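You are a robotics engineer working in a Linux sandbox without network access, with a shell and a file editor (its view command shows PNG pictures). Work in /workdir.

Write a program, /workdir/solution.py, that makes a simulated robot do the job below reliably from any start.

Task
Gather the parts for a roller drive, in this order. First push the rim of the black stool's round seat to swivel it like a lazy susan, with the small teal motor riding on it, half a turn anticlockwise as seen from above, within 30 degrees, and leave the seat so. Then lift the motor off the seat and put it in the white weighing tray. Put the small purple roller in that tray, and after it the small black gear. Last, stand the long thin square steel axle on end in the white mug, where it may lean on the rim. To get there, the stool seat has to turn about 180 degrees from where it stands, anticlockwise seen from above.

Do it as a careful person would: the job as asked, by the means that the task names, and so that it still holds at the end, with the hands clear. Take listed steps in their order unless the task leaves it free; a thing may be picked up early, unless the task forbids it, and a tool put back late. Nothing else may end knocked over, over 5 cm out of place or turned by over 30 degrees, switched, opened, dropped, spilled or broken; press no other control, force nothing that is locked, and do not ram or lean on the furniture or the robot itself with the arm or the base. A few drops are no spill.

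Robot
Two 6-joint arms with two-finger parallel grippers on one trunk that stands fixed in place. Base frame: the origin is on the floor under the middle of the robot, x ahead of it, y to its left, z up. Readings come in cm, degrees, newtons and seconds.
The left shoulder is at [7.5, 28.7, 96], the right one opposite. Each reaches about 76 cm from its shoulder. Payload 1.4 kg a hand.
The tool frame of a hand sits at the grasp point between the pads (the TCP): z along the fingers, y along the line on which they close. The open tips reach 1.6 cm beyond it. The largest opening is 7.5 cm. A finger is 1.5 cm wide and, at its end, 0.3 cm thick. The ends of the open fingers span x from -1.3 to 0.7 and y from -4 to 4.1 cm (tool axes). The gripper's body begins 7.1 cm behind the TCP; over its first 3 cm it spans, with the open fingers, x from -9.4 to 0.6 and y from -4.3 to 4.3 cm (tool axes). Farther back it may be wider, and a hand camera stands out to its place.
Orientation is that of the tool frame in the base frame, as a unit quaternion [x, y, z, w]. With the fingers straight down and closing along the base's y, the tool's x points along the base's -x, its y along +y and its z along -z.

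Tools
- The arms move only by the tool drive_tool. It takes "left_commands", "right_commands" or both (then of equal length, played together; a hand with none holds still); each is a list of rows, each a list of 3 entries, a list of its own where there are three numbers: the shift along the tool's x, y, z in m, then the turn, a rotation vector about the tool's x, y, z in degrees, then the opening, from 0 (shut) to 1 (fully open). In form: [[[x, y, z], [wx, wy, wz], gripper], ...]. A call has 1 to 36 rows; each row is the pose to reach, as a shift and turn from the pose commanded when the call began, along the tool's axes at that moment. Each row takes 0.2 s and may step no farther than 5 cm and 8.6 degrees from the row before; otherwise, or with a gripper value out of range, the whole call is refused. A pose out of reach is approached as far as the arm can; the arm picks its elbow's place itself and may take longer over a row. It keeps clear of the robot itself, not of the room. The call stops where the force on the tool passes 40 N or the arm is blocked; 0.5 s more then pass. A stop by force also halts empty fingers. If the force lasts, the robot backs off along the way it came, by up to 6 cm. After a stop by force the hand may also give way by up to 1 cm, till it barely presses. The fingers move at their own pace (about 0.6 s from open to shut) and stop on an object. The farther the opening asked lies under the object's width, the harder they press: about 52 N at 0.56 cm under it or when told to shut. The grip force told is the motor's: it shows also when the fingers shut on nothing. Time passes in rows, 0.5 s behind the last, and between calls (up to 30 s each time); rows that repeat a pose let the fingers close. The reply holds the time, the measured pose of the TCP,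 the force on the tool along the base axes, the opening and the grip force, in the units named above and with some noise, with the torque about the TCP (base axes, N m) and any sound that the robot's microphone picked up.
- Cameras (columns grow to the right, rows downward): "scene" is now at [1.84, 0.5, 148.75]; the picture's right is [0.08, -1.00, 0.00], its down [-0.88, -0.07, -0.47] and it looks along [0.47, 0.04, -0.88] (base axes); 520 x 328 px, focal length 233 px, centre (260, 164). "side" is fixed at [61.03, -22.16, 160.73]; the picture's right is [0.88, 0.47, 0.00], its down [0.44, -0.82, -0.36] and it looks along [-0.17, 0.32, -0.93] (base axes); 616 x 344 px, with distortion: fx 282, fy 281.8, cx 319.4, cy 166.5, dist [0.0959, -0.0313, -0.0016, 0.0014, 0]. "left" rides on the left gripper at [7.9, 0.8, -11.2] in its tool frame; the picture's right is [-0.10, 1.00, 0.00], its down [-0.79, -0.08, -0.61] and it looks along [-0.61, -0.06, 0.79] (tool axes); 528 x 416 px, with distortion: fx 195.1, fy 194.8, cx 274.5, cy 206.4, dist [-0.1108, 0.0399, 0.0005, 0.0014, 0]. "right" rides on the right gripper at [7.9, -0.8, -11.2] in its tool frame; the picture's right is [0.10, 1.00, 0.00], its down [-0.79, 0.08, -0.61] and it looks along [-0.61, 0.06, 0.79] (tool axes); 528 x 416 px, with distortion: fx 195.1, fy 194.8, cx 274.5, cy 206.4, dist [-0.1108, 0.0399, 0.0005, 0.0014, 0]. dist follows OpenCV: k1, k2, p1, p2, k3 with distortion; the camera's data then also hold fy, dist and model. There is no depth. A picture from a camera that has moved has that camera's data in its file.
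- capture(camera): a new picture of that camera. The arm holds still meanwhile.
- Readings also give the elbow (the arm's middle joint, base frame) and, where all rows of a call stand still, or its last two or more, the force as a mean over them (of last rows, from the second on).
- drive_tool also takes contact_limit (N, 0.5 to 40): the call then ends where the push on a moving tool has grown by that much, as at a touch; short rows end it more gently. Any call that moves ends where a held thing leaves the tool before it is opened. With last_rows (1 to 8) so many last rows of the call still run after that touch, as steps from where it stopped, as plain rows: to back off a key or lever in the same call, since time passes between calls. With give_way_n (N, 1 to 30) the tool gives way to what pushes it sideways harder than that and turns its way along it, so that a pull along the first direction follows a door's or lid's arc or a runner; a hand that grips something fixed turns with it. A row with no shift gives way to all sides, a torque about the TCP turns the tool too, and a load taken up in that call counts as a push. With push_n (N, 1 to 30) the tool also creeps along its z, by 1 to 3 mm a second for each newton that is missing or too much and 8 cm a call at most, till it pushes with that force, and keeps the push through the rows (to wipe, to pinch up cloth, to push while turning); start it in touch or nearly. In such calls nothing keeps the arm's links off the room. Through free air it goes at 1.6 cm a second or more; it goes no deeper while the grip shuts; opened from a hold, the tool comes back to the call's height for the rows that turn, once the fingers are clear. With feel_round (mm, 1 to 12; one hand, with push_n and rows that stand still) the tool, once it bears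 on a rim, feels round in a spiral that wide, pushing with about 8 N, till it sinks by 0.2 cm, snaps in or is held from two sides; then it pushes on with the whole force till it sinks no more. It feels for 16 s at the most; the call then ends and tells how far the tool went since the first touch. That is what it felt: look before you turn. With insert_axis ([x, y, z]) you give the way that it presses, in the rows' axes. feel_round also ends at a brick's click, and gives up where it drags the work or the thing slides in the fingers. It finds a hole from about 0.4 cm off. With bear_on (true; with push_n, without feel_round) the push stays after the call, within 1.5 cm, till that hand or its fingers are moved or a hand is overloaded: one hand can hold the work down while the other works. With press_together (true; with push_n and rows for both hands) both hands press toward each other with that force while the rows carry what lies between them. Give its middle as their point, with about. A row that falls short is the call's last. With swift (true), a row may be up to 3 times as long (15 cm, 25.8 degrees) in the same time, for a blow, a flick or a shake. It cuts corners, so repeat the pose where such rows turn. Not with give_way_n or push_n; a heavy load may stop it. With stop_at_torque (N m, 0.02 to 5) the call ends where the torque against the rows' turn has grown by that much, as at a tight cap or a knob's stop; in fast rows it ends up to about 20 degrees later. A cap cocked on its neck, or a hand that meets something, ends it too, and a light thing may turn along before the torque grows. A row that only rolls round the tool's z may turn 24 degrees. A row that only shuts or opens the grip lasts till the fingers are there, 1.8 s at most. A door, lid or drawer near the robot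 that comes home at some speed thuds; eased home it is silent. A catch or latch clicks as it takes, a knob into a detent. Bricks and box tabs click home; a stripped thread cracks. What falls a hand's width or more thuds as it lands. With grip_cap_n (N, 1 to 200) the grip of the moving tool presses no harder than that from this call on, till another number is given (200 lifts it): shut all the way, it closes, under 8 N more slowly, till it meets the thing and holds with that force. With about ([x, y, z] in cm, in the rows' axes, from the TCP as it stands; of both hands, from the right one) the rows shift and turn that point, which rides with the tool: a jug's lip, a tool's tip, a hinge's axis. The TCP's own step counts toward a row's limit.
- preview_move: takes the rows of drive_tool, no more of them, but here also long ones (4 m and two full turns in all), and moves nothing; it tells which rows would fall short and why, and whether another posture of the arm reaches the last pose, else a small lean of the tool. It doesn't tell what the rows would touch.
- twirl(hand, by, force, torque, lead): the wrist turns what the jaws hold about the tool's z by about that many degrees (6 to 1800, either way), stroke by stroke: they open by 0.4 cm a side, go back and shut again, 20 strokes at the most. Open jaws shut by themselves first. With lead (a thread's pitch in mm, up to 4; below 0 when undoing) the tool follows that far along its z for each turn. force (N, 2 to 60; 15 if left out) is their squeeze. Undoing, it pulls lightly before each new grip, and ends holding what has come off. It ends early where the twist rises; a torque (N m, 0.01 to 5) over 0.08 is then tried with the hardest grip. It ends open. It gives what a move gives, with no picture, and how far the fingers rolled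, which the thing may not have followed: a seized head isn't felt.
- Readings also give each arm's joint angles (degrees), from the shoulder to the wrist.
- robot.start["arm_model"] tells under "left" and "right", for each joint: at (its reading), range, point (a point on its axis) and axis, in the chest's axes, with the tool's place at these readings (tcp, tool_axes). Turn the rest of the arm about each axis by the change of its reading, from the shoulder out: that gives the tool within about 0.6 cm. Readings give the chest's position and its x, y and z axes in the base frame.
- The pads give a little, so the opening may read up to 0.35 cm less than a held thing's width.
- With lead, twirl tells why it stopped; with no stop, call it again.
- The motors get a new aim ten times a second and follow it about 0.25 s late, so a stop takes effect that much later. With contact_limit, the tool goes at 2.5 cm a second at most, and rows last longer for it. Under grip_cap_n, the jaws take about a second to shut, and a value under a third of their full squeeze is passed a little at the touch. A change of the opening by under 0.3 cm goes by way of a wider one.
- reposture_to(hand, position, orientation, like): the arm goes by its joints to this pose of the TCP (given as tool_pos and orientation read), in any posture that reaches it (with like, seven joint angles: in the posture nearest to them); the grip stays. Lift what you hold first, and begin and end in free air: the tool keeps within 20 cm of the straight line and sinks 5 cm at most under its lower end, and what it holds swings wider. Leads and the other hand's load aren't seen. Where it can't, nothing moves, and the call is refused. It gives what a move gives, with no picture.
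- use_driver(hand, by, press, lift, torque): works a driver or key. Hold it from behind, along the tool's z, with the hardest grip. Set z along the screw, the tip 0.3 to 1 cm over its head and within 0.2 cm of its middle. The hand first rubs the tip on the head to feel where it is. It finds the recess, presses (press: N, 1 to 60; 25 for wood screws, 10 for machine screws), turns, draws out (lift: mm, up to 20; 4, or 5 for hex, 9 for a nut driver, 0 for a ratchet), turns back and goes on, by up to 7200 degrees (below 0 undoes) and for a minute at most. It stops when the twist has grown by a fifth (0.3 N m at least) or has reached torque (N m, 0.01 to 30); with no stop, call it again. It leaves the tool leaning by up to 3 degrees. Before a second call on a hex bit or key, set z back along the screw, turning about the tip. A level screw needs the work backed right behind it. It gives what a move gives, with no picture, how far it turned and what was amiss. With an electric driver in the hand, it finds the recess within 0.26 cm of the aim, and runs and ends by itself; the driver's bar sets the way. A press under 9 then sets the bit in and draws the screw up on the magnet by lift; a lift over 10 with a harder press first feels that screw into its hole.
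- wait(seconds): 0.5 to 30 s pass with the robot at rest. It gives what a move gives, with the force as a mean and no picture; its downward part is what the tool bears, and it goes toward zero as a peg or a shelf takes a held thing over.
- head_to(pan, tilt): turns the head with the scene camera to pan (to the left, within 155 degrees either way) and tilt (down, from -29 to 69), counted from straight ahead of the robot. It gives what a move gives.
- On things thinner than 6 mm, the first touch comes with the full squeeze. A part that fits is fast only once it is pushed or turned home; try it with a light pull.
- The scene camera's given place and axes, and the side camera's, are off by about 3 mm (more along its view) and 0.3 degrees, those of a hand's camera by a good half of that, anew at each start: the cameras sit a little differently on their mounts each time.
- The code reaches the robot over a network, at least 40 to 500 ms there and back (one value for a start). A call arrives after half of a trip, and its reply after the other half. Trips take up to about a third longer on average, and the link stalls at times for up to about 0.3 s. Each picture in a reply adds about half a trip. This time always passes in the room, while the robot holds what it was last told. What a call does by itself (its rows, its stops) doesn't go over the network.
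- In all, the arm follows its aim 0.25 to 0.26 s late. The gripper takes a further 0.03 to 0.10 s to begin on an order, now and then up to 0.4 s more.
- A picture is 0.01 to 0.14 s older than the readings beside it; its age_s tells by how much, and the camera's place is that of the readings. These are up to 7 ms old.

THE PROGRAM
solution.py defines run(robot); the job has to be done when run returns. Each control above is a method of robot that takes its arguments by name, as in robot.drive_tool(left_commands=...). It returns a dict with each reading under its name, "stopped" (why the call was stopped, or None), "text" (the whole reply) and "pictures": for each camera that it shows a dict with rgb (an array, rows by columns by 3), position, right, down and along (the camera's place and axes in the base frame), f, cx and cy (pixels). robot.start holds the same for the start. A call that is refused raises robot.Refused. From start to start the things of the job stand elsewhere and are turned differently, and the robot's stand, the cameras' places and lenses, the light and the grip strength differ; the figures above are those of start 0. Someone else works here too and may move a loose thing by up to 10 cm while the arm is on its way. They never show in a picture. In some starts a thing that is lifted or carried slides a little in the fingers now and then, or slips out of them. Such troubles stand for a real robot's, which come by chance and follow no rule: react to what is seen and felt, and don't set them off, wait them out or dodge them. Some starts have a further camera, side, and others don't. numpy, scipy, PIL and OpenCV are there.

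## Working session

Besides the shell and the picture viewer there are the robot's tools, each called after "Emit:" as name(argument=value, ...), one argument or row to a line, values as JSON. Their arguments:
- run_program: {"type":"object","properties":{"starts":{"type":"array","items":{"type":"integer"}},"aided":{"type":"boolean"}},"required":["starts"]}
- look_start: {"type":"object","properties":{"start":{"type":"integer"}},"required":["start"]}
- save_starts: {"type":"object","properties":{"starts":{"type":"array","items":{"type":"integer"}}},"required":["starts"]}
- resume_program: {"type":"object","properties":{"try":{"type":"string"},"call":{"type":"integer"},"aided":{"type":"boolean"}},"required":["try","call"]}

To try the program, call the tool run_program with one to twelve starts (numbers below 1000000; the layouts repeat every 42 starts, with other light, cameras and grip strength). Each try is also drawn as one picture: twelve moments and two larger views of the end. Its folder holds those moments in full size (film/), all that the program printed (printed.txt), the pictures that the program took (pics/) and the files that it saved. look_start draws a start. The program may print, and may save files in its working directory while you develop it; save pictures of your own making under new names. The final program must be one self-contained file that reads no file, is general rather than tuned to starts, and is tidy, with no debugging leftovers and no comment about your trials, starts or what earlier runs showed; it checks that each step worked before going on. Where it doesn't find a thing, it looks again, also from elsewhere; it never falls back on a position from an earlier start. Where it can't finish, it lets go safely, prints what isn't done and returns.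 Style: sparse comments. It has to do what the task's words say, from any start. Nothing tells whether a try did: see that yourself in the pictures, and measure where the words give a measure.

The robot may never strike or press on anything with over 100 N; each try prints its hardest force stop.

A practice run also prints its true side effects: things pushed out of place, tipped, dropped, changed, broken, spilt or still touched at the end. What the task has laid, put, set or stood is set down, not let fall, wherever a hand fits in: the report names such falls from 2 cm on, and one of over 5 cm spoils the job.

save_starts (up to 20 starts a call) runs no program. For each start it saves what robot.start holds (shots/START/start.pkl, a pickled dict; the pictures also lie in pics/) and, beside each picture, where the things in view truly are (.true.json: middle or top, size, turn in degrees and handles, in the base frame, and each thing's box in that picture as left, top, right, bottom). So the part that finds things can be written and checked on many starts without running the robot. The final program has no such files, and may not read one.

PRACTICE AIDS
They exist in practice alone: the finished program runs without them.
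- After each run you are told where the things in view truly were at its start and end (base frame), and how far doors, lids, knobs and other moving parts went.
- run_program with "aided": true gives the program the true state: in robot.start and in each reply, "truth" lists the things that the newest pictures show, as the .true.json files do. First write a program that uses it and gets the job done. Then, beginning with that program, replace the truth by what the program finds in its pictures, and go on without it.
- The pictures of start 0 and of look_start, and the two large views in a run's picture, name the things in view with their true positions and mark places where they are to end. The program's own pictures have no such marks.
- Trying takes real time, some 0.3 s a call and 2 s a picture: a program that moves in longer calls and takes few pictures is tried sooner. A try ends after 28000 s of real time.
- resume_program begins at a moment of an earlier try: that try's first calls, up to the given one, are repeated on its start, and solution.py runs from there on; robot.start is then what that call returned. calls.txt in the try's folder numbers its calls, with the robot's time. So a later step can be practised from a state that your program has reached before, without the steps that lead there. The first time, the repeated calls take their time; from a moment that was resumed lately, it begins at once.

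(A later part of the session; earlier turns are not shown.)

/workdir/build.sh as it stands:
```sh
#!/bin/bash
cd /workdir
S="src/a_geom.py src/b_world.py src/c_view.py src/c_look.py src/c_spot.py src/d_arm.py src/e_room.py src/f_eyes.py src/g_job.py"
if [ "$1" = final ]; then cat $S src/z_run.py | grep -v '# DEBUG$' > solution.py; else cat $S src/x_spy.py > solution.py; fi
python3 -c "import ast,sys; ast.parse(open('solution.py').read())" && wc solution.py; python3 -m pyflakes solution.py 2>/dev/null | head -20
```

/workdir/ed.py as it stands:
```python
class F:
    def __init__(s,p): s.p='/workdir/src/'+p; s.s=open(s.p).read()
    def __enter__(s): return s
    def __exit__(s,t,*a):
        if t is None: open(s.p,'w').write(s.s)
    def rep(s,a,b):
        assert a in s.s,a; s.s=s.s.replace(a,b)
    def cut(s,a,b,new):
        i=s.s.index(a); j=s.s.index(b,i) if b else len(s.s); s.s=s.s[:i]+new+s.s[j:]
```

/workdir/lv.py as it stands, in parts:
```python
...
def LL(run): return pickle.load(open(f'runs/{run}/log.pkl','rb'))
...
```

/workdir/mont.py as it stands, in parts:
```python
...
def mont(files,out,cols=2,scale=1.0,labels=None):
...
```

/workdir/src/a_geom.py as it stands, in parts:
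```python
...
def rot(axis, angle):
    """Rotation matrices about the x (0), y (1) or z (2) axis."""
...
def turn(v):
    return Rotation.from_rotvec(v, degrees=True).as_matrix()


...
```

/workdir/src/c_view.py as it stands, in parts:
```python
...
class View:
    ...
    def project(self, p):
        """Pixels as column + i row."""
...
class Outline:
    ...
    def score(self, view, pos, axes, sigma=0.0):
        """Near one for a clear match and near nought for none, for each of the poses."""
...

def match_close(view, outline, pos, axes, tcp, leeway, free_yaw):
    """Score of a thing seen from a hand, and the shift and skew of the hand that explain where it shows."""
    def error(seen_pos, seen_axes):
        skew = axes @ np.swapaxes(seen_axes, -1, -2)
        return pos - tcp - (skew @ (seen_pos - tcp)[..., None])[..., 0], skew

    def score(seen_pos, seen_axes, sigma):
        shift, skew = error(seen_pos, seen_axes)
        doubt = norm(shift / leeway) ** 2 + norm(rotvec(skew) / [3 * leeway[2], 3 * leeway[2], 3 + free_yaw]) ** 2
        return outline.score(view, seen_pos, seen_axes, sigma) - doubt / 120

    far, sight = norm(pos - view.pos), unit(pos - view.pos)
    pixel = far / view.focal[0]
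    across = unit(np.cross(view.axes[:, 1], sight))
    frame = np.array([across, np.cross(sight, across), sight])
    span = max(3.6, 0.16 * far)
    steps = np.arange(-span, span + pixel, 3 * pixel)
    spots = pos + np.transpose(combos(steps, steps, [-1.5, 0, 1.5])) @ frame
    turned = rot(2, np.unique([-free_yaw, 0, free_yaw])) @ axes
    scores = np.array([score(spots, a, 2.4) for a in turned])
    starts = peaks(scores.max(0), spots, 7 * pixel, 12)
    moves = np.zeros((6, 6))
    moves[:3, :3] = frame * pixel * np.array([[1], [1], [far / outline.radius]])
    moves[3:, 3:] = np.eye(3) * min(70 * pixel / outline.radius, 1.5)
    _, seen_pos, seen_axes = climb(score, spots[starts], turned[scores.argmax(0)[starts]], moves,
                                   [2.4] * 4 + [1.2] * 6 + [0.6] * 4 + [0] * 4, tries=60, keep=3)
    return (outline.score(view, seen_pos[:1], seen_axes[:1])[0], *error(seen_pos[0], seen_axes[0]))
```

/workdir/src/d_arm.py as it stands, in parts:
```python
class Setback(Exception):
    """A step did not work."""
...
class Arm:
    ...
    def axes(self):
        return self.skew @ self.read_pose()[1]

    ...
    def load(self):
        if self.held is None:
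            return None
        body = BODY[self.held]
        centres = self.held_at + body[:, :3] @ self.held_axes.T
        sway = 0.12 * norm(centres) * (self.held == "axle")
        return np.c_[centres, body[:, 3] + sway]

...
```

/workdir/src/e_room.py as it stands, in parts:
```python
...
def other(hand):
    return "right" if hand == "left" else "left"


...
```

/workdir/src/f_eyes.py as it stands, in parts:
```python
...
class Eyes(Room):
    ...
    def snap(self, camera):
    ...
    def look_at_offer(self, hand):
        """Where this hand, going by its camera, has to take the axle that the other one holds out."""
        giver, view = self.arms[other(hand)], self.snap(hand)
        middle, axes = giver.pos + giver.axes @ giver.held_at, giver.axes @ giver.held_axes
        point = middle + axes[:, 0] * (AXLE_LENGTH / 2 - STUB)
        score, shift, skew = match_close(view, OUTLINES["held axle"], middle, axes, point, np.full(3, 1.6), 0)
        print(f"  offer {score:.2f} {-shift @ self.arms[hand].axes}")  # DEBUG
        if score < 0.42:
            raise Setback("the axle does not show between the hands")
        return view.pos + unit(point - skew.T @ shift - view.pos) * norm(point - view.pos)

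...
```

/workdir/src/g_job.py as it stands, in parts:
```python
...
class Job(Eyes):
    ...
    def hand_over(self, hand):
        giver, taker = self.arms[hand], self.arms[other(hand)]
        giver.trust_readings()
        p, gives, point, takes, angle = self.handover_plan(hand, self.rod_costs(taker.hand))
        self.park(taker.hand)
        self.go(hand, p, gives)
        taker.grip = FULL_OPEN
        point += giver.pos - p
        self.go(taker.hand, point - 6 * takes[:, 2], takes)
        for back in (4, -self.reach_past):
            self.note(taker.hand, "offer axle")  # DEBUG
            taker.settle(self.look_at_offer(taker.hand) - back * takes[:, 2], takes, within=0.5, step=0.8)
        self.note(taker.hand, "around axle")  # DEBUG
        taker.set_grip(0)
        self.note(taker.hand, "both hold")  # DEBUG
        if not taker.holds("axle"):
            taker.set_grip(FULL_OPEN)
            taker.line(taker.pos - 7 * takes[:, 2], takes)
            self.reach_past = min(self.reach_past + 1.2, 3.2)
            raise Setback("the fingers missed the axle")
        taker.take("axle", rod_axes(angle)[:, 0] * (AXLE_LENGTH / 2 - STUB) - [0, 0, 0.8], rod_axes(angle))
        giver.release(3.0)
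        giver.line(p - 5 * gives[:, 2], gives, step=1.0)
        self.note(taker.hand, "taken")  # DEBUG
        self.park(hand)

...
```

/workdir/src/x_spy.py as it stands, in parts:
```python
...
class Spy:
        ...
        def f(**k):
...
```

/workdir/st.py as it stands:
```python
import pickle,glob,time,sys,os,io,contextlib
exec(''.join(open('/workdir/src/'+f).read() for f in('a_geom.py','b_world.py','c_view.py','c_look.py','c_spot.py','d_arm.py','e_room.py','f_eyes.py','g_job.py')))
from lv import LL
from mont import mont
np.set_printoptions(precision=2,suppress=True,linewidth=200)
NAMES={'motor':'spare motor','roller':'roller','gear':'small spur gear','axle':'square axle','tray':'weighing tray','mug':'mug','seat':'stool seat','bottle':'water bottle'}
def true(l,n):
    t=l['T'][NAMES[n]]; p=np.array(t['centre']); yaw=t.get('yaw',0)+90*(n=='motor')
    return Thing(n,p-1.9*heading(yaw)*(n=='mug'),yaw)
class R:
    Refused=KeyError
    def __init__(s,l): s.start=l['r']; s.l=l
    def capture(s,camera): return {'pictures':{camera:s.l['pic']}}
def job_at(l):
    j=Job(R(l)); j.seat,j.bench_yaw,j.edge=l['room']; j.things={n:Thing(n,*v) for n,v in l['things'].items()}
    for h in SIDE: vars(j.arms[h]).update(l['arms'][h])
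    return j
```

```bash
cd /workdir && cat > t34.py <<'E'
from st import *
if not os.path.exists('v/offers2.pkl'):
    D=[]
    for run in sorted(glob.glob('runs/01[89]*')):
        L=LL(run[5:]); D+=[(run[5:],l) for l in L if 'look_at_offer' in l['tag']]
    pickle.dump(D,open('v/offers2.pkl','wb'))
D=pickle.load(open('v/offers2.pkl','rb'))
src=open('src/c_view.py').read(); src=src[src.index('def match_close'):]
for a,b in [('12)','12)'),('7 * pixel, 12)','7 * pixel, 30)'),('7 * pixel, 12)','12 * pixel, 24)')]:
    exec(src.replace(a,b),sys.modules['st'].__dict__); out=[]; t=time.time()
    for run,l in D:
        j=job_at(l); h=l['cam']
        with contextlib.redirect_stdout(io.StringIO()) as f:
            with contextlib.suppress(Setback): j.look_at_offer(h)
        out.append(float(f.getvalue().split()[1]))
    print(b,np.array(out),round((time.time()-t)/len(D),2))
E
python3 t34.py
```

```text
12) [0.82 0.47 0.74 0.64 0.75 0.81 0.75 0.8  0.68 0.73 0.52 0.62 0.65 0.63 0.65 0.62 0.8  0.83 0.48 0.45 0.82 0.94 0.69 0.69 0.72 0.73 0.77 0.79 0.76 0.83 0.72 0.73 0.71 0.72 0.42 0.85 0.94 0.61 0.6 ] 0.18
7 * pixel, 30) [0.83 0.85 0.74 0.64 0.77 0.79 0.75 0.79 0.67 0.75 0.57 0.63 0.66 0.65 0.67 0.63 0.8  0.84 0.48 0.44 0.82 0.95 0.7  0.69 0.72 0.73 0.76 0.83 0.7  0.81 0.7  0.74 0.72 0.73 0.6  0.86 0.93 0.61 0.59] 0.29
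12 * pixel, 24) [0.82 0.85 0.74 0.65 0.75 0.8  0.75 0.79 0.68 0.71 0.51 0.61 0.66 0.62 0.68 0.64 0.8  0.83 0.48 0.6  0.82 0.93 0.7  0.68 0.72 0.69 0.76 0.79 0.73 0.81 0.71 0.73 0.71 0.75 0.47 0.86 0.93 0.62 0.6 ] 0.28
```

```bash
cd /workdir && sed -i "s/for a,b in .*/for a,b in [('7 * pixel, 12)','9 * pixel, 36)'),('7 * pixel, 12)','6 * pixel, 48)')]:/" t34.py && python3 t34.py
```

```text
9 * pixel, 36) [0.83 0.63 0.74 0.63 0.77 0.8  0.75 0.79 0.69 0.74 0.54 0.62 0.66 0.64 0.65 0.63 0.8  0.84 0.48 0.43 0.79 0.93 0.7  0.69 0.72 0.74 0.78 0.79 0.73 0.82 0.72 0.74 0.71 0.75 0.56 0.86 0.94 0.61 0.6 ] 0.31
6 * pixel, 48) [0.83 0.47 0.74 0.66 0.77 0.79 0.75 0.79 0.68 0.72 0.54 0.61 0.65 0.66 0.66 0.65 0.8  0.83 0.47 0.43 0.82 0.94 0.71 0.69 0.72 0.71 0.78 0.83 0.73 0.81 0.7  0.72 0.71 0.76 0.49 0.87 0.95 0.62 0.59] 0.41
```

```bash
cd /workdir && python3 - <<'E'
s=open('t34.py').read()
i=s.index('for a,b in'); j=s.index('\n',i)
s=s[:i]+"""T='turned = rot(2, np.unique([-free_yaw, 0, free_yaw])) @ axes'
base=src
for n,a,b in [('12',T,'turned = turn(np.outer([-6, 0, 6], sight)) @ axes'),('24',T,'turned = turn(np.outer([-6, 0, 6], sight)) @ axes'),('24',T,'turned = turn(np.outer([-10,-5, 0, 5,10], sight)) @ axes')]:
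    src=base.replace('7 * pixel, 12','7 * pixel, '+n)"""+s[j:]
open('t34.py','w').write(s)
E
python3 t34.py; python3 - <<'E'
from st import *
D=pickle.load(open('v/offers2.pkl','rb')); ims=[]
for k in (1,18,19,34):
    run,l=D[k]; j=job_at(l); h=l['cam']; g=j.arms[other(h)]; v=j.snap(h); im=l['pic']['rgb'][:,:,::-1].copy()
    z=v.project(g.pos+g.axes@g.held_at+np.outer(np.linspace(-10,10,9),g.axes@g.held_axes[:,0]))
    for p in z: cv2.circle(im,(int(p.real),int(p.imag)),2,(0,0,255),-1)
    ims.append(im)
mont(ims,'v/m.png',2,1.3,['a','b','c','d'])
E
```

```text
turned = turn(np.outer([-6, 0, 6], sight)) @ axes [0.83 0.46 0.74 0.64 0.77 0.8  0.75 0.8  0.66 0.73 0.52 0.62 0.64 0.64 0.64 0.63 0.8  0.83 0.48 0.45 0.62 0.64 0.69 0.69 0.73 0.71 0.76 0.65 0.48 0.48 0.7  0.73 0.71 0.72 0.48 0.62 0.64 0.61 0.6 ] 0.27
turned = turn(np.outer([-6, 0, 6], sight)) @ axes [0.83 0.64 0.74 0.63 0.75 0.79 0.75 0.79 0.68 0.73 0.55 0.62 0.66 0.64 0.68 0.66 0.8  0.84 0.48 0.49 0.63 0.63 0.71 0.7  0.71 0.71 0.76 0.81 0.73 0.82 0.72 0.72 0.71 0.75 0.62 0.61 0.65 0.62 0.59] 0.3
turned = turn(np.outer([-10,-5, 0, 5,10], sight)) @ axes [0.83 0.64 0.74 0.64 0.75 0.79 0.75 0.82 0.69 0.72 0.57 0.61 0.64 0.64 0.66 0.66 0.8  0.84 0.48 0.44 0.62 0.66 0.7  0.7  0.71 0.72 0.78 0.79 0.75 0.63 0.7  0.72 0.71 0.73 0.62 0.61 0.64 0.62 0.59] 0.38
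```

View /workdir/v/m.png

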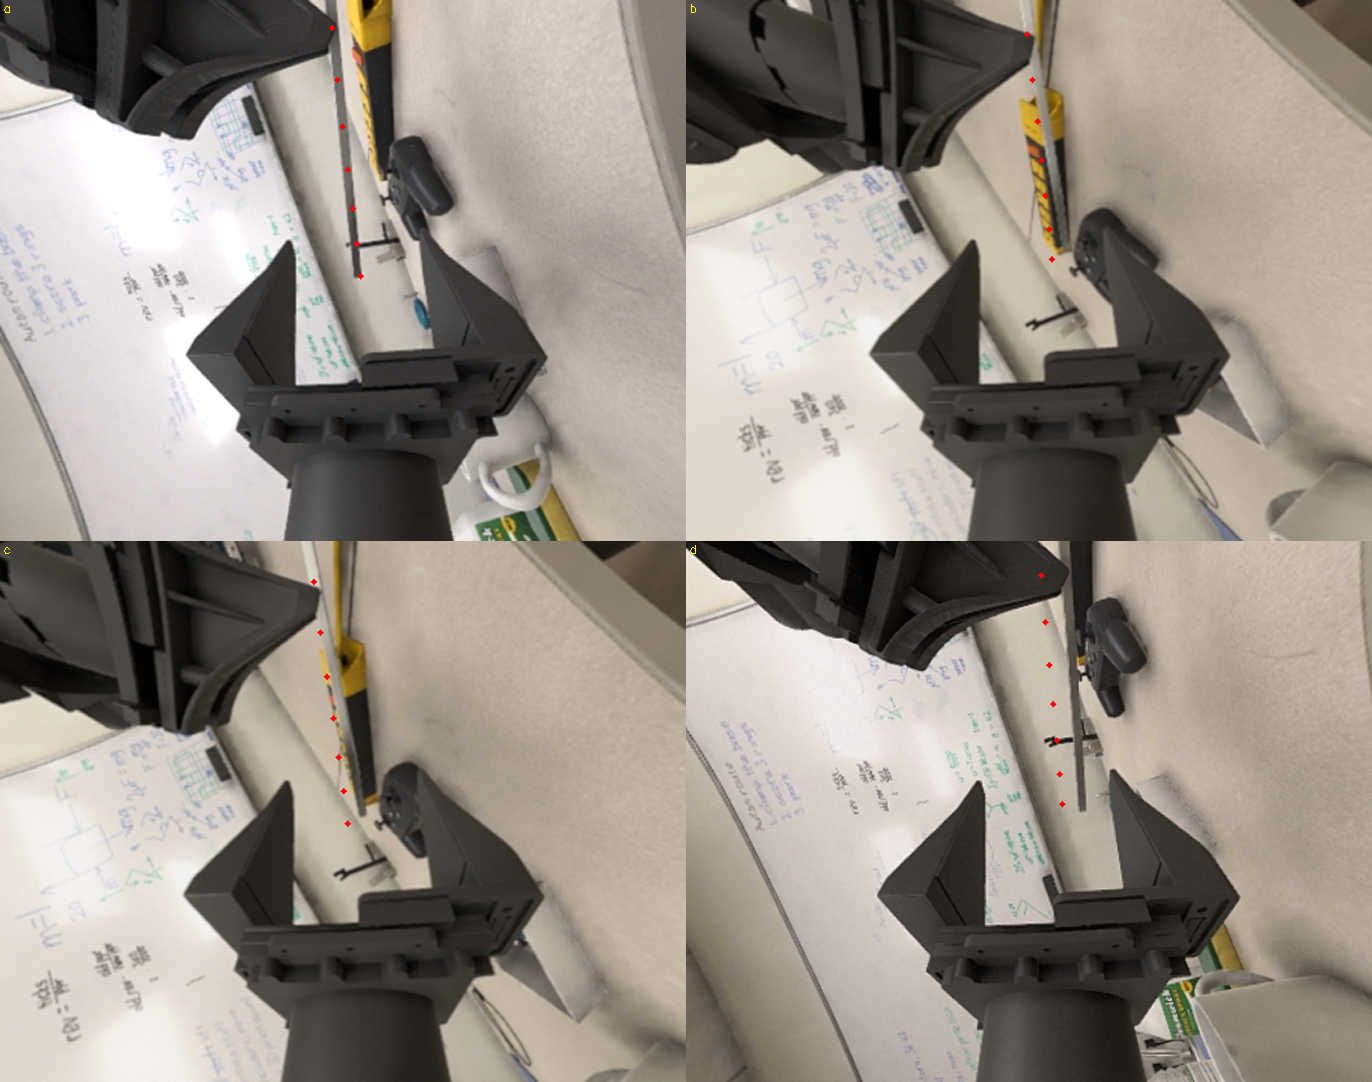

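```bash
cd /workdir && python3 - <<'E'
s=open('t34.py').read()
i=s.index("T='turned"); j=s.index("    exec(")
s=s[:i]+"""base=src
for n,a,b in [('12','2.4','1.2'),('24','2.4','1.2'),('24','2.4','0.6')]:
    src=base.replace('7 * pixel, 12','7 * pixel, '+n)
"""+s[j:]
open('t34.py','w').write(s)
E
python3 t34.py
```

```text
1.2 [0.82 0.85 0.67 0.61 0.72 0.51 0.74 0.81 0.61 0.72 0.54 0.61 0.64 0.63 0.64 0.63 0.79 0.84 0.48 0.47 0.82 0.93 0.7  0.68 0.71 0.69 0.78 0.82 0.72 0.81 0.71 0.71 0.7  0.72 0.79 0.84 0.92 0.6  0.58] 0.19
1.2 [0.82 0.85 0.71 0.64 0.74 0.79 0.75 0.81 0.66 0.71 0.53 0.6  0.64 0.62 0.64 0.65 0.8  0.84 0.55 0.57 0.82 0.93 0.7  0.68 0.72 0.69 0.76 0.82 0.72 0.82 0.7  0.72 0.7  0.75 0.78 0.85 0.94 0.61 0.59] 0.25
0.6 [0.8  0.83 0.7  0.62 0.68 0.77 0.75 0.78 0.62 0.7  0.53 0.61 0.64 0.62 0.66 0.62 0.79 0.82 0.48 0.42 0.82 0.93 0.69 0.69 0.71 0.69 0.78 0.82 0.73 0.8  0.7  0.73 0.71 0.72 0.84 0.87 0.93 0.61 0.58] 0.23
```

```bash
cd /workdir && python3 - <<'E'
from ed import F
with F('c_view.py') as f:
    f.rep("def match_close(view, outline, pos, axes, tcp, leeway, free_yaw):","def match_close(view, outline, pos, axes, tcp, leeway, free_yaw=0, coarse=2.4):")
    f.rep("score(spots, a, 2.4)","score(spots, a, coarse)")
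    f.rep("[2.4] * 4 +","[coarse] * 4 +")
    f.rep("7 * pixel, 12)","7 * pixel, 24)")
with F('f_eyes.py') as f:
    f.rep("np.full(3, 1.6), 0)","np.full(3, 1.6), coarse=1.2)")
    f.rep("if score < 0.42:\n            raise Setback(\"the axle does not show between","if score < 0.45:\n            raise Setback(\"the axle does not show between")
E
./build.sh; grep "slipped" runs/*/printed.txt | cut -c1-120
```

```text
 1916 11468 94611 solution.py
runs/012_start13/printed.txt:Setback: the axle slipped out of the right hand
runs/012_start14/printed.txt:Setback: the axle slipped out of the right hand
runs/017_start106/printed.txt:Setback: the axle slipped out of the right hand
runs/017_start119/printed.txt:Setback: the axle slipped out of the right hand
runs/018_start96/printed.txt:Setback: the axle slipped out of the right hand
runs/018_start96/printed.txt:Setback: the axle slipped out of the right hand
```

Emit:
run_program(
  starts=[97,96,52,58,59,71,72,73,74,75,82,195],
  aided=true,
)

```text
start 97: the program ran to its end; ended at 474 s after 238 calls; force stops 1, the hardest at 40 N; side effects: none; picture: runs/020_start97/film.png
truly, at the start (base frame, cm): stool seat middle [45.0, 5.0, 46.3], turned to -0.0 degrees (shut 0.0, open 360.0); spare motor middle [44.7, 2.1, 51.1], turned 12.0 degrees; weighing tray middle [76.6, 7.0, 76.2], turned -174.0 degrees; roller middle [55.3, 14.3, 75.0], turned 116.0 degrees; small spur gear middle [53.1, 23.8, 74.6], turned 122.0 degrees; square axle middle [67.1, -15.0, 74.3], turned 0.0 degrees; mug middle [79.8, 28.0, 78.7], turned 91.0 degrees; power strip switch middle [71.7, -26.4, 77.7], turned to -9.0 degrees (shut -9.0, open 9.0); lid middle [57.0, 40.0, 95.0], turned -90.0 degrees; lift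 stick middle [72.6, -11.3, 79.7], turned to -0.0 degrees (shut -24.0, open 24.0); water bottle middle [57.0, 40.0, 84.6], turned -90.0 degrees; rear clamp middle [63.2, -64.2, 89.0], turned to 0.0 degrees (shut -40.0, open 0.0); power strip middle [79.7, -23.1, 75.8], turned 23.0 degrees; game controller middle [76.7, -7.8, 75.9], turned -170.0 degrees; omni wheel middle [51.3, -71.6, 77.5], turned to 0.0 degrees (shut 0.0, open 360.0); omni wheel middle [74.4, -56.0, 77.5], turned to 0.0 degrees (shut 0.0, open 360.0)
truly, at the end (base frame, cm): stool seat middle [45.0, 5.0, 46.3], turned to 176.8 degrees (shut 0.0, open 360.0); spare motor middle [77.8, 7.6, 75.9], turned -132.0 degrees; weighing tray middle [76.6, 7.0, 76.2], turned -174.0 degrees; roller middle [73.5, 9.4, 75.3], turned 137.0 degrees; small spur gear middle [74.1, 5.1, 74.9], turned 60.0 degrees; square axle middle [77.2, 27.2, 83.1], turned 151.0 degrees; mug middle [79.8, 28.0, 78.7], turned 91.0 degrees; lid middle [57.0, 40.0, 95.0], turned -90.0 degrees; hood flap middle [59.8, -60.2, 113.0], turned to 0.0 degrees (shut 0.0, open -75.0); water bottle middle [57.0, 40.0, 84.6], turned -90.0 degrees
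truly, parts that move: stool seat turns from 0 (shut) to 360 (open) degrees: -0 at the start, -0 to 176.8 on the way, 176.8 at the end; power strip switch turns from -9 (shut) to 9 (open) degrees: -9 at the start, -9 to -9 on the way, -9 at the end; lift stick turns from -24 (shut) to 24 (open) degrees: -0 at the start, -0 to -0 on the way, -0 at the end; rear clamp turns from -40 (shut) to 0 (open) degrees: 0 at the start, 0 to 0 on the way, 0 at the end; omni wheel turns from 0 (shut) to 360 (open) degrees: 0 at the start, 0 to 0 on the way, 0 at the end; omni wheel turns from 0 (shut) to 360 (open) degrees: 0 at the start, 0 to 0 on the way, 0 at the end; hood flap turns from 0 (shut) to -75 (open) degrees: 0 at the start, 0 to 0 on the way, 0 at the end; omni wheel turns from 0 (shut) to 360 (open) degrees: 0 at the start, 0 to 0 on the way, 0 at the end
Setback: stopped in row 2 (left hand): the force on the tool passed its limit at 40 N (the readings are from after the stop); the commanded pose is now the measured one
Done.

start 96: the program ran to its end; ended at 769 s after 370 calls; force stops 0; side effects: none; picture: runs/020_start96/film.png
truly, at the start (base frame, cm): stool seat middle [50.0, -5.0, 46.3], turned to -0.0 degrees (shut 0.0, open 360.0); spare motor middle [53.2, 2.5, 51.1], turned -19.0 degrees; weighing tray middle [77.9, 7.5, 76.2], turned 139.0 degrees; roller middle [59.1, -13.8, 75.0], turned 69.0 degrees; small spur gear middle [60.0, -6.6, 74.6], turned -95.0 degrees; square axle middle [72.1, -25.0, 74.3], turned 0.0 degrees; mug middle [59.8, 16.3, 78.7], turned -24.0 degrees; lid middle [62.0, 30.0, 95.0], turned -90.0 degrees
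truly, at the end (base frame, cm): stool seat middle [50.0, -5.0, 46.3], turned to 176.8 degrees (shut 0.0, open 360.0); spare motor middle [77.5, 7.9, 75.9], turned 96.0 degrees; weighing tray middle [77.8, 7.6, 76.2], turned 138.0 degrees; roller middle [73.0, 8.3, 75.6], turned 100.0 degrees; small spur gear middle [76.5, 11.9, 74.9], turned -99.0 degrees; square axle middle [56.3, 19.2, 83.1], turned 144.0 degrees; mug middle [59.8, 16.3, 78.7], turned -24.0 degrees; lid middle [62.0, 30.0, 95.0], turned -90.0 degrees
truly, parts that move: stool seat turns from 0 (shut) to 360 (open) degrees: -0 at the start, -0.9 to 176.8 on the way, 176.8 at the end; hood flap turns from 0 (shut) to -75 (open) degrees: 0 at the start, 0 to 0 on the way, 0 at the end; omni wheel turns from 0 (shut) to 360 (open) degrees: 0 at the start, 0 to 0 on the way, 0 at the end; rear clamp turns from -40 (shut) to 0 (open) degrees: 0 at the start, 0 to 0 on the way, 0 at the end; surface cleaner trigger turns from 0 (shut) to 20 (open) degrees: -0 at the start, -0 to -0 on the way, -0 at the end; lift stick turns from -24 (shut) to 24 (open) degrees: -0 at the start, -0 to -0 on the way, -0 at the end; claw button slides from 0 (shut) to 2 (open) mm: -0 at the start, -0 to -0 on the way, -0 at the end; controller power button slides from 0 (shut) to 2 (open) mm: -0 at the start, -0 to -0 on the way, -0 at the end
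Setback: the fingers missed the motor
Setback: the fingers missed the motor
Setback: the motor did not show where it was expected
Setback: the axle slipped out of the right hand
Done.

start 52: the program ran to its end; ended at 451 s after 244 calls; force stops 0; side effects: none; picture: runs/020_start52/film.png
truly, at the start (base frame, cm): stool seat middle [45.0, 5.0, 46.3], turned to 0.0 degrees (shut 0.0, open 360.0); spare motor middle [56.0, 7.7, 51.1], turned 69.0 degrees; weighing tray middle [66.9, 7.2, 76.2], turned -170.0 degrees; roller middle [51.6, -10.7, 75.0], turned -83.0 degrees; small spur gear middle [51.3, 16.3, 74.6], turned 25.0 degrees; square axle middle [67.1, -15.0, 74.3], turned 0.0 degrees; mug middle [68.8, 21.7, 78.7], turned 15.0 degrees; lid middle [57.0, 40.0, 95.0], turned -90.0 degrees; water bottle middle [57.0, 40.0, 84.6], turned -90.0 degrees
truly, at the end (base frame, cm): stool seat middle [45.0, 5.0, 46.3], turned to 178.1 degrees (shut 0.0, open 360.0); spare motor middle [65.9, 6.1, 75.9], turned -122.0 degrees; weighing tray middle [67.2, 6.9, 76.2], turned -171.0 degrees; roller middle [72.2, 5.4, 75.3], turned -41.0 degrees; small spur gear middle [70.7, 8.9, 74.9], turned 114.0 degrees; square axle middle [64.3, 21.8, 83.0], turned 170.0 degrees; mug middle [68.8, 21.7, 78.7], turned 15.0 degrees; lid middle [57.0, 40.0, 95.0], turned -90.0 degrees; hood flap middle [59.8, -60.2, 113.0], turned to 0.0 degrees (shut 0.0, open -75.0); water bottle middle [57.0, 40.0, 84.6], turned -90.0 degrees
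truly, parts that move: stool seat turns from 0 (shut) to 360 (open) degrees: 0 at the start, 0 to 178.1 on the way, 178.1 at the end; hood flap turns from 0 (shut) to -75 (open) degrees: 0 at the start, 0 to 0 on the way, 0 at the end; rear clamp turns from -40 (shut) to 0 (open) degrees: 0 at the start, 0 to 0 on the way, 0 at the end; omni wheel turns from 0 (shut) to 360 (open) degrees: 0 at the start, 0 to 0 on the way, 0 at the end; omni wheel turns from 0 (shut) to 360 (open) degrees: 0 at the start, 0 to 0 on the way, 0 at the end; lift stick turns from -24 (shut) to 24 (open) degrees: -0 at the start, -0 to -0 on the way, 0 at the end; drive stick turns from -24 (shut) to 24 (open) degrees: 0 at the start, 0 to 0 on the way, 0 at the end; power strip switch turns from -9 (shut) to 9 (open) degrees: -9 at the start, -9 to -9 on the way, -9 at the end
Done.

start 58: the program ran to its end; ended at 501 s after 277 calls; force stops 1, the hardest at 40 N; side effects: none; picture: runs/020_start58/film.png
truly, at the start (base frame, cm): stool seat middle [45.0, 0.0, 46.3], turned to -0.0 degrees (shut 0.0, open 360.0); spare motor middle [43.1, -5.0, 51.1], turned 42.0 degrees; weighing tray middle [72.7, 3.0, 76.2], turned -95.0 degrees; roller middle [56.9, 1.2, 75.0], turned -84.0 degrees; small spur gear middle [55.5, 7.7, 74.6], turned -1.0 degrees; square axle middle [67.1, -20.0, 74.3], turned 0.0 degrees; mug middle [69.5, 15.3, 78.7], turned 0.0 degrees; lid middle [57.0, 35.0, 95.0], turned -90.0 degrees; water bottle middle [57.0, 35.0, 84.6], turned -90.0 degrees
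truly, at the end (base frame, cm): stool seat middle [45.0, 0.0, 46.3], turned to 180.8 degrees (shut 0.0, open 360.0); spare motor middle [72.7, 0.4, 75.9], turned -109.0 degrees; weighing tray middle [72.6, 3.1, 76.2], turned -95.0 degrees; roller middle [72.1, 5.7, 75.6], turned -39.0 degrees; small spur gear middle [71.6, 2.3, 78.2], turned 15.0 degrees; square axle middle [65.9, 17.5, 83.1], turned 135.0 degrees; mug middle [69.5, 15.3, 78.7], turned 0.0 degrees; lid middle [57.0, 35.0, 95.0], turned -90.0 degrees; hood flap middle [59.8, -65.2, 113.0], turned to 0.0 degrees (shut 0.0, open -75.0); water bottle middle [57.0, 35.0, 84.6], turned -90.0 degrees
truly, parts that move: stool seat turns from 0 (shut) to 360 (open) degrees: -0 at the start, -0 to 180.8 on the way, 180.8 at the end; hood flap turns from 0 (shut) to -75 (open) degrees: 0 at the start, 0 to 0 on the way, 0 at the end; omni wheel turns from 0 (shut) to 360 (open) degrees: 0 at the start, 0 to 0 on the way, 0 at the end; rear clamp turns from -40 (shut) to 0 (open) degrees: 0 at the start, 0 to 0 on the way, 0 at the end; omni wheel turns from 0 (shut) to 360 (open) degrees: 0 at the start, 0 to 0 on the way, 0 at the end; air vent button slides from 0 (shut) to 2 (open) mm: -0 at the start, -0 to -0 on the way, -0 at the end; lift stick turns from -24 (shut) to 24 (open) degrees: -0 at the start, -0 to -0 on the way, -0 at the end; power strip switch turns from -9 (shut) to 9 (open) degrees: -9 at the start, -9 to -9 on the way, -9 at the end
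Done.

start 59: the program ran to its end; ended at 586 s after 265 calls; force stops 0; side effects: none; picture: runs/020_start59/film.png
truly, at the start (base frame, cm): stool seat middle [45.0, 0.0, 46.3], turned to -0.0 degrees (shut 0.0, open 360.0); spare motor middle [46.8, 8.3, 51.1], turned -106.0 degrees; weighing tray middle [71.0, 4.2, 76.2], turned 139.0 degrees; roller middle [59.4, -13.4, 75.0], turned -68.0 degrees; small spur gear middle [56.4, -5.8, 74.6], turned -125.0 degrees; square axle middle [67.1, -20.0, 74.3], turned 0.0 degrees; mug middle [55.4, 21.5, 78.7], turned 118.0 degrees; water bottle middle [57.0, 35.0, 84.6], turned -90.0 degrees
truly, at the end (base frame, cm): stool seat middle [45.0, 0.0, 46.3], turned to 176.7 degrees (shut 0.0, open 360.0); spare motor middle [72.7, 4.5, 75.9], turned 69.0 degrees; weighing tray middle [69.8, 4.8, 76.2], turned 143.0 degrees; roller middle [66.0, 5.9, 75.3], turned -167.0 degrees; small spur gear middle [68.9, 5.3, 76.3], turned -115.0 degrees; square axle middle [59.5, 19.2, 84.7], turned -2.0 degrees; mug middle [55.4, 21.5, 78.7], turned 118.0 degrees; lid middle [57.0, 35.0, 95.0], turned -90.0 degrees; hood flap middle [59.8, -65.2, 113.0], turned to 0.0 degrees (shut 0.0, open -75.0); water bottle middle [57.0, 35.0, 84.6], turned -90.0 degrees
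truly, parts that move: stool seat turns from 0 (shut) to 360 (open) degrees: -0 at the start, -0 to 176.7 on the way, 176.7 at the end; hood flap turns from 0 (shut) to -75 (open) degrees: 0 at the start, 0 to 0 on the way, 0 at the end; surface cleaner trigger turns from 0 (shut) to 20 (open) degrees: -0 at the start, -0 to -0 on the way, -0 at the end; omni wheel turns from 0 (shut) to 360 (open) degrees: 0 at the start, 0 to 0 on the way, 0 at the end; rear clamp turns from -40 (shut) to 0 (open) degrees: 0 at the start, 0 to 0 on the way, 0 at the end; tank valve turns from 0 (shut) to 10 (open) degrees: 0 at the start, 0 to 0 on the way, 0 at the end; omni wheel turns from 0 (shut) to 360 (open) degrees: 0 at the start, 0 to 0 on the way, 0 at the end; lift stick turns from -24 (shut) to 24 (open) degrees: -0 at the start, -0 to -0 on the way, -0 at the end
Done.

start 71: the program ran to its end; ended at 543 s after 286 calls; force stops 0; side effects: water bottle tipped; water bottle was pushed out of place; water bottle/cap was dropped, not set down; picture: runs/020_start71/film.png
truly, at the start (base frame, cm): stool seat middle [45.0, 0.0, 46.3], turned to -0.0 degrees (shut 0.0, open 360.0); spare motor middle [55.4, 0.9, 51.1], turned 127.0 degrees; weighing tray middle [71.7, 6.3, 76.2], turned -100.0 degrees; roller middle [59.1, -1.5, 75.0], turned -157.0 degrees; small spur gear middle [51.5, 10.6, 74.6], turned 150.0 degrees; square axle middle [67.1, -20.0, 74.3], turned 0.0 degrees; mug middle [66.8, 20.0, 78.7], turned 0.0 degrees; lid middle [57.0, 35.0, 95.0], turned -90.0 degrees; water bottle middle [57.0, 35.0, 84.6], turned -90.0 degrees
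truly, at the end (base frame, cm): stool seat middle [45.0, 0.0, 46.3], turned to 180.1 degrees (shut 0.0, open 360.0); spare motor middle [71.3, 3.7, 75.9], turned -102.0 degrees; weighing tray middle [71.2, 6.8, 76.2], turned -98.0 degrees; roller middle [74.6, 8.4, 75.3], turned -104.0 degrees; small spur gear middle [71.5, 9.4, 74.9], turned 135.0 degrees; square axle middle [67.7, 19.3, 83.0], turned -13.0 degrees; mug middle [66.8, 20.0, 78.7], turned 0.0 degrees; hood flap middle [59.8, -65.2, 113.0], turned to 0.0 degrees (shut 0.0, open -75.0); lid middle [52.8, 56.4, 77.2], turned -169.0 degrees; water bottle middle [54.8, 46.2, 77.2], turned -169.0 degrees
truly, parts that move: stool seat turns from 0 (shut) to 360 (open) degrees: -0 at the start, -0.1 to 180.1 on the way, 180.1 at the end; hood flap turns from 0 (shut) to -75 (open) degrees: 0 at the start, 0 to 0 on the way, 0 at the end; surface cleaner trigger turns from 0 (shut) to 20 (open) degrees: -0 at the start, -0 to -0 on the way, -0 at the end; lift stick turns from -24 (shut) to 24 (open) degrees: -0 at the start, -0 to -0 on the way, -0 at the end; drive stick turns from -24 (shut) to 24 (open) degrees: 0 at the start, 0 to 0 on the way, 0 at the end; power strip switch turns from -9 (shut) to 9 (open) degrees: -9 at the start, -9 to -9 on the way, -9 at the end; claw button slides from 0 (shut) to 2 (open) mm: -0 at the start, -0 to -0 on the way, -0 at the end; controller power button slides from 0 (shut) to 2 (open) mm: -0 at the start, -0 to -0 on the way, -0 at the end
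Done.

start 72: the program ran to its end; ended at 492 s after 240 calls; force stops 0; side effects: none; picture: runs/020_start72/film.png
truly, at the start (base frame, cm): stool seat middle [45.0, 0.0, 46.3], turned to -0.0 degrees (shut 0.0, open 360.0); spare motor middle [46.2, 6.2, 51.1], turned 23.0 degrees; weighing tray middle [67.1, 6.9, 76.2], turned -102.0 degrees; roller middle [56.1, 3.0, 75.0], turned -149.0 degrees; small spur gear middle [51.8, 13.4, 74.6], turned 178.0 degrees; square axle middle [67.1, -20.0, 74.3], turned 0.0 degrees; mug middle [66.8, 20.0, 78.7], turned 0.0 degrees; lid middle [57.0, 35.0, 95.0], turned -90.0 degrees; water bottle middle [57.0, 35.0, 84.6], turned -90.0 degrees
truly, at the end (base frame, cm): stool seat middle [45.0, 0.0, 46.3], turned to 174.1 degrees (shut 0.0, open 360.0); spare motor middle [67.0, 4.0, 75.9], turned -107.0 degrees; weighing tray middle [67.2, 7.1, 76.2], turned -102.0 degrees; roller middle [70.2, 6.4, 75.6], turned -27.0 degrees; small spur gear middle [66.3, 10.3, 74.9], turned -156.0 degrees; square axle middle [63.1, 22.0, 83.0], turned 142.0 degrees; mug middle [66.8, 20.0, 78.7], turned 0.0 degrees; lid middle [57.0, 35.0, 95.0], turned -90.0 degrees; hood flap middle [59.8, -65.2, 113.0], turned to 0.0 degrees (shut 0.0, open -75.0); water bottle middle [57.0, 35.0, 84.6], turned -90.0 degrees
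truly, parts that move: stool seat turns from 0 (shut) to 360 (open) degrees: -0 at the start, -0 to 174.1 on the way, 174.1 at the end; hood flap turns from 0 (shut) to -75 (open) degrees: 0 at the start, 0 to 0 on the way, 0 at the end; surface cleaner trigger turns from 0 (shut) to 20 (open) degrees: -0 at the start, -0 to -0 on the way, -0 at the end; lift stick turns from -24 (shut) to 24 (open) degrees: -0 at the start, -0 to -0 on the way, -0 at the end; drive stick turns from -24 (shut) to 24 (open) degrees: 0 at the start, 0 to 0 on the way, 0 at the end; power strip switch turns from -9 (shut) to 9 (open) degrees: -9 at the start, -9 to -9 on the way, -9 at the end; claw button slides from 0 (shut) to 2 (open) mm: -0 at the start, -0 to -0 on the way, -0 at the end; controller power button slides from 0 (shut) to 2 (open) mm: -0 at the start, -0 to -0 on the way, -0 at the end
Done.

start 73: the program ran to its end; ended at 470 s after 243 calls; force stops 0; side effects: none; picture: runs/020_start73/film.png
truly, at the start (base frame, cm): stool seat middle [45.0, 5.0, 46.3], turned to -0.0 degrees (shut 0.0, open 360.0); spare motor middle [49.1, 5.5, 51.1], turned -107.0 degrees; weighing tray middle [70.6, 11.8, 76.2], turned -175.0 degrees; roller middle [52.8, 6.5, 75.0], turned -72.0 degrees; small spur gear middle [56.8, 22.9, 74.6], turned 0.0 degrees; square axle middle [67.1, -15.0, 74.3], turned 0.0 degrees; mug middle [66.8, 25.0, 78.7], turned 0.0 degrees; power strip switch middle [71.7, -26.4, 77.7], turned to -9.0 degrees (shut -9.0, open 9.0); lid middle [57.0, 40.0, 95.0], turned -90.0 degrees; lift stick middle [72.6, -11.3, 79.7], turned to -0.0 degrees (shut -24.0, open 24.0); water bottle middle [57.0, 40.0, 84.6], turned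 -90.0 degrees; rear clamp middle [63.2, -64.2, 89.0], turned to 0.0 degrees (shut -40.0, open 0.0); power strip middle [79.7, -23.1, 75.8], turned 23.0 degrees; hood flap middle [59.8, -60.2, 113.0], turned to 0.0 degrees (shut 0.0, open -75.0); game controller middle [76.7, -7.8, 75.9], turned -170.0 degrees; omni wheel middle [51.3, -71.6, 77.5], turned to 0.0 degrees (shut 0.0, open 360.0)
truly, at the end (base frame, cm): stool seat middle [45.0, 5.0, 46.3], turned to 173.3 degrees (shut 0.0, open 360.0); spare motor middle [69.1, 10.4, 75.9], turned 94.0 degrees; weighing tray middle [70.6, 11.6, 76.2], turned -176.0 degrees; roller middle [75.3, 12.7, 75.3], turned -36.0 degrees; small spur gear middle [74.4, 9.6, 74.9], turned -21.0 degrees; square axle middle [62.3, 24.1, 83.0], turned -169.0 degrees; mug middle [66.8, 25.0, 78.7], turned 0.0 degrees; lid middle [57.0, 40.0, 95.0], turned -90.0 degrees; hood flap middle [59.8, -60.2, 113.0], turned to 0.0 degrees (shut 0.0, open -75.0); water bottle middle [57.0, 40.0, 84.6], turned -90.0 degrees
truly, parts that move: stool seat turns from 0 (shut) to 360 (open) degrees: -0 at the start, -0 to 173.3 on the way, 173.3 at the end; power strip switch turns from -9 (shut) to 9 (open) degrees: -9 at the start, -9 to -9 on the way, -9 at the end; lift stick turns from -24 (shut) to 24 (open) degrees: -0 at the start, -0 to -0 on the way, -0 at the end; rear clamp turns from -40 (shut) to 0 (open) degrees: 0 at the start, 0 to 0 on the way, 0 at the end; hood flap turns from 0 (shut) to -75 (open) degrees: 0 at the start, 0 to 0 on the way, 0 at the end; omni wheel turns from 0 (shut) to 360 (open) degrees: 0 at the start, 0 to 0 on the way, 0 at the end; omni wheel turns from 0 (shut) to 360 (open) degrees: 0 at the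 start, 0 to 0 on the way, 0 at the end; omni wheel turns from 0 (shut) to 360 (open) degrees: 0 at the start, 0 to 0 on the way, 0 at the end
Done.

start 74: the program ran to its end; ended at 439 s after 238 calls; force stops 0; side effects: none; picture: runs/020_start74/film.png
truly, at the start (base frame, cm): stool seat middle [45.0, 5.0, 46.3], turned to 0.0 degrees (shut 0.0, open 360.0); spare motor middle [50.5, -4.3, 51.1], turned -90.0 degrees; weighing tray middle [72.2, 8.4, 76.2], turned -94.0 degrees; roller middle [52.3, -7.5, 75.0], turned -156.0 degrees; small spur gear middle [59.0, 12.2, 74.6], turned -119.0 degrees; square axle middle [67.1, -15.0, 74.3], turned 0.0 degrees; mug middle [61.9, 22.5, 78.7], turned -175.0 degrees; lid middle [57.0, 40.0, 95.0], turned -90.0 degrees; water bottle middle [57.0, 40.0, 84.6], turned -90.0 degrees
truly, at the end (base frame, cm): stool seat middle [45.0, 5.0, 46.3], turned to 180.5 degrees (shut 0.0, open 360.0); spare motor middle [72.6, 5.9, 75.9], turned 88.0 degrees; weighing tray middle [71.9, 9.0, 76.2], turned -95.0 degrees; roller middle [74.3, 10.9, 75.6], turned -92.0 degrees; small spur gear middle [71.3, 12.1, 74.9], turned -170.0 degrees; square axle middle [66.5, 24.6, 84.3], turned 53.0 degrees; mug middle [61.9, 22.5, 78.7], turned -175.0 degrees; lid middle [57.0, 40.0, 95.0], turned -90.0 degrees; hood flap middle [59.8, -60.2, 113.0], turned to 0.0 degrees (shut 0.0, open -75.0); water bottle middle [57.0, 40.0, 84.6], turned -90.0 degrees
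truly, parts that move: stool seat turns from 0 (shut) to 360 (open) degrees: 0 at the start, 0 to 180.5 on the way, 180.5 at the end; hood flap turns from 0 (shut) to -75 (open) degrees: 0 at the start, 0 to 0 on the way, 0 at the end; rear clamp turns from -40 (shut) to 0 (open) degrees: 0 at the start, 0 to 0 on the way, 0 at the end; omni wheel turns from 0 (shut) to 360 (open) degrees: 0 at the start, 0 to 0 on the way, 0 at the end; tank valve turns from 0 (shut) to 10 (open) degrees: 0 at the start, 0 to 0 on the way, 0 at the end; omni wheel turns from 0 (shut) to 360 (open) degrees: 0 at the start, 0 to 0 on the way, 0 at the end; air vent button slides from 0 (shut) to 2 (open) mm: -0 at the start, -0 to -0 on the way, -0 at the end; power strip switch turns from -9 (shut) to 9 (open) degrees: -9 at the start, -9 to -9 on the way, -9 at the end
Done.

start 75: the program ran to its end; ended at 495 s after 256 calls; force stops 0; side effects: none; picture: runs/020_start75/film.png
truly, at the start (base frame, cm): stool seat middle [45.0, 0.0, 46.3], turned to -0.0 degrees (shut 0.0, open 360.0); spare motor middle [50.7, 3.7, 51.1], turned 103.0 degrees; weighing tray middle [70.0, 3.0, 76.2], turned -90.0 degrees; roller middle [58.8, -4.6, 75.0], turned 60.0 degrees; small spur gear middle [53.3, 14.3, 74.6], turned 87.0 degrees; square axle middle [67.1, -20.0, 74.3], turned 0.0 degrees; mug middle [68.9, 16.6, 78.7], turned 16.0 degrees; lid middle [57.0, 35.0, 95.0], turned -90.0 degrees; water bottle middle [57.0, 35.0, 84.6], turned -90.0 degrees
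truly, at the end (base frame, cm): stool seat middle [45.0, 0.0, 46.3], turned to 187.2 degrees (shut 0.0, open 360.0); spare motor middle [69.7, -0.1, 75.9], turned -89.0 degrees; weighing tray middle [69.6, 2.9, 76.2], turned -90.0 degrees; roller middle [71.0, 3.2, 75.5], turned -71.0 degrees; small spur gear middle [68.5, 5.7, 74.9], turned 45.0 degrees; square axle middle [65.5, 18.3, 83.0], turned 129.0 degrees; mug middle [68.9, 16.6, 78.7], turned 16.0 degrees; lid middle [57.0, 35.0, 95.0], turned -90.0 degrees; hood flap middle [59.8, -65.2, 113.0], turned to 0.0 degrees (shut 0.0, open -75.0); water bottle middle [57.0, 35.0, 84.6], turned -90.0 degrees
truly, parts that move: stool seat turns from 0 (shut) to 360 (open) degrees: -0 at the start, -0.9 to 187.2 on the way, 187.2 at the end; hood flap turns from 0 (shut) to -75 (open) degrees: 0 at the start, 0 to 0 on the way, 0 at the end; surface cleaner trigger turns from 0 (shut) to 20 (open) degrees: -0 at the start, -0 to -0 on the way, -0 at the end; lift stick turns from -24 (shut) to 24 (open) degrees: -0 at the start, -0 to -0 on the way, -0 at the end; power strip switch turns from -9 (shut) to 9 (open) degrees: -9 at the start, -9 to -9 on the way, -9 at the end; omni wheel turns from 0 (shut) to 360 (open) degrees: 0 at the start, 0 to 0 on the way, 0 at the end; rear clamp turns from -40 (shut) to 0 (open) degrees: 0 at the start, 0 to 0 on the way, 0 at the end; tank valve turns from 0 (shut) to 10 (open) degrees: 0 at the start, 0 to 0 on the way, 0 at the end
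Done.

start 82: the program ran to its end; ended at 546 s after 290 calls; force stops 0; side effects: water bottle tipped; water bottle was pushed out of place; water bottle/cap was dropped, not set down; picture: runs/020_start82/film.png
truly, at the start (base frame, cm): stool seat middle [45.0, 0.0, 46.3], turned to -0.0 degrees (shut 0.0, open 360.0); spare motor middle [51.3, 2.3, 51.1], turned -58.0 degrees; weighing tray middle [67.7, 1.9, 76.2], turned 7.0 degrees; roller middle [55.4, -10.2, 75.0], turned 169.0 degrees; small spur gear middle [51.0, 12.9, 74.6], turned 105.0 degrees; square axle middle [67.1, -20.0, 74.3], turned 0.0 degrees; mug middle [65.9, 16.4, 78.7], turned 1.0 degrees; lid middle [57.0, 35.0, 95.0], turned -90.0 degrees; water bottle middle [57.0, 35.0, 84.6], turned -90.0 degrees
truly, at the end (base frame, cm): stool seat middle [45.0, 0.0, 46.3], turned to 173.4 degrees (shut 0.0, open 360.0); spare motor middle [67.0, 1.8, 75.9], turned 52.0 degrees; weighing tray middle [67.8, 2.7, 76.2], turned 8.0 degrees; roller middle [72.5, 2.8, 75.3], turned -137.0 degrees; small spur gear middle [70.5, 5.4, 74.9], turned 70.0 degrees; square axle middle [63.4, 19.2, 83.2], turned 115.0 degrees; mug middle [65.9, 16.4, 78.7], turned 1.0 degrees; hood flap middle [59.8, -65.2, 113.0], turned to 0.0 degrees (shut 0.0, open -75.0)
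truly, parts that move: stool seat turns from 0 (shut) to 360 (open) degrees: -0 at the start, -0.2 to 173.4 on the way, 173.4 at the end; hood flap turns from 0 (shut) to -75 (open) degrees: 0 at the start, 0 to 0 on the way, 0 at the end; surface cleaner trigger turns from 0 (shut) to 20 (open) degrees: -0 at the start, -0 to -0 on the way, -0 at the end; omni wheel turns from 0 (shut) to 360 (open) degrees: 0 at the start, 0 to 0 on the way, 0 at the end; rear clamp turns from -40 (shut) to 0 (open) degrees: 0 at the start, 0 to 0 on the way, 0 at the end; omni wheel turns from 0 (shut) to 360 (open) degrees: 0 at the start, 0 to 0 on the way, 0 at the end; air vent button slides from 0 (shut) to 2 (open) mm: -0 at the start, -0 to -0 on the way, -0 at the end; omni wheel turns from 0 (shut) to 360 (open) degrees: 0 at the start, 0 to 0 on the way, 0 at the end
Setback: the axle slipped out of the right hand
Done.

start 195: the program ran to its end; ended at 572 s after 254 calls; force stops 0; side effects: none; picture: runs/020_start195/film.png
truly, at the start (base frame, cm): stool seat middle [50.0, 0.0, 46.3], turned to 0.0 degrees (shut 0.0, open 360.0); spare motor middle [53.9, -0.1, 51.1], turned -30.0 degrees; weighing tray middle [76.5, 5.9, 76.2], turned 160.0 degrees; roller middle [61.0, -0.2, 75.0], turned -66.0 degrees; small spur gear middle [57.1, 20.4, 74.6], turned -152.0 degrees; square axle middle [72.1, -20.0, 74.3], turned 0.0 degrees; mug middle [61.5, 11.2, 78.7], turned 175.0 degrees; lid middle [62.0, 35.0, 95.0], turned -90.0 degrees; water bottle middle [62.0, 35.0, 84.6], turned -90.0 degrees
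truly, at the end (base frame, cm): stool seat middle [50.0, 0.0, 46.3], turned to 173.9 degrees (shut 0.0, open 360.0); spare motor middle [75.4, 5.6, 75.9], turned 71.0 degrees; weighing tray middle [76.3, 6.1, 76.2], turned 159.0 degrees; roller middle [71.0, 5.6, 75.6], turned -102.0 degrees; small spur gear middle [72.7, 5.6, 78.2], turned -57.0 degrees; square axle middle [60.9, 14.6, 83.0], turned 150.0 degrees; mug middle [61.5, 13.1, 78.7], turned -178.0 degrees; lid middle [62.0, 35.0, 95.0], turned -90.0 degrees
truly, parts that move: stool seat turns from 0 (shut) to 360 (open) degrees: 0 at the start, -0.1 to 173.9 on the way, 173.9 at the end; hood flap turns from 0 (shut) to -75 (open) degrees: 0 at the start, 0 to 0 on the way, 0 at the end; omni wheel turns from 0 (shut) to 360 (open) degrees: 0 at the start, 0 to 0 on the way, 0 at the end; rear clamp turns from -40 (shut) to 0 (open) degrees: 0 at the start, 0 to 0 on the way, 0 at the end; tank valve turns from 0 (shut) to 10 (open) degrees: 0 at the start, 0 to 0 on the way, 0 at the end; lift stick turns from -24 (shut) to 24 (open) degrees: -0 at the start, -0 to -0 on the way, 0 at the end; claw button slides from 0 (shut) to 2 (open) mm: -0 at the start, -0 to -0 on the way, -0 at the end; controller power button slides from 0 (shut) to 2 (open) mm: -0 at the start, -0 to -0 on the way, -0 at the end
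Setback: the tray did not show where it was expected
Setback: the mug has moved
Done.
```

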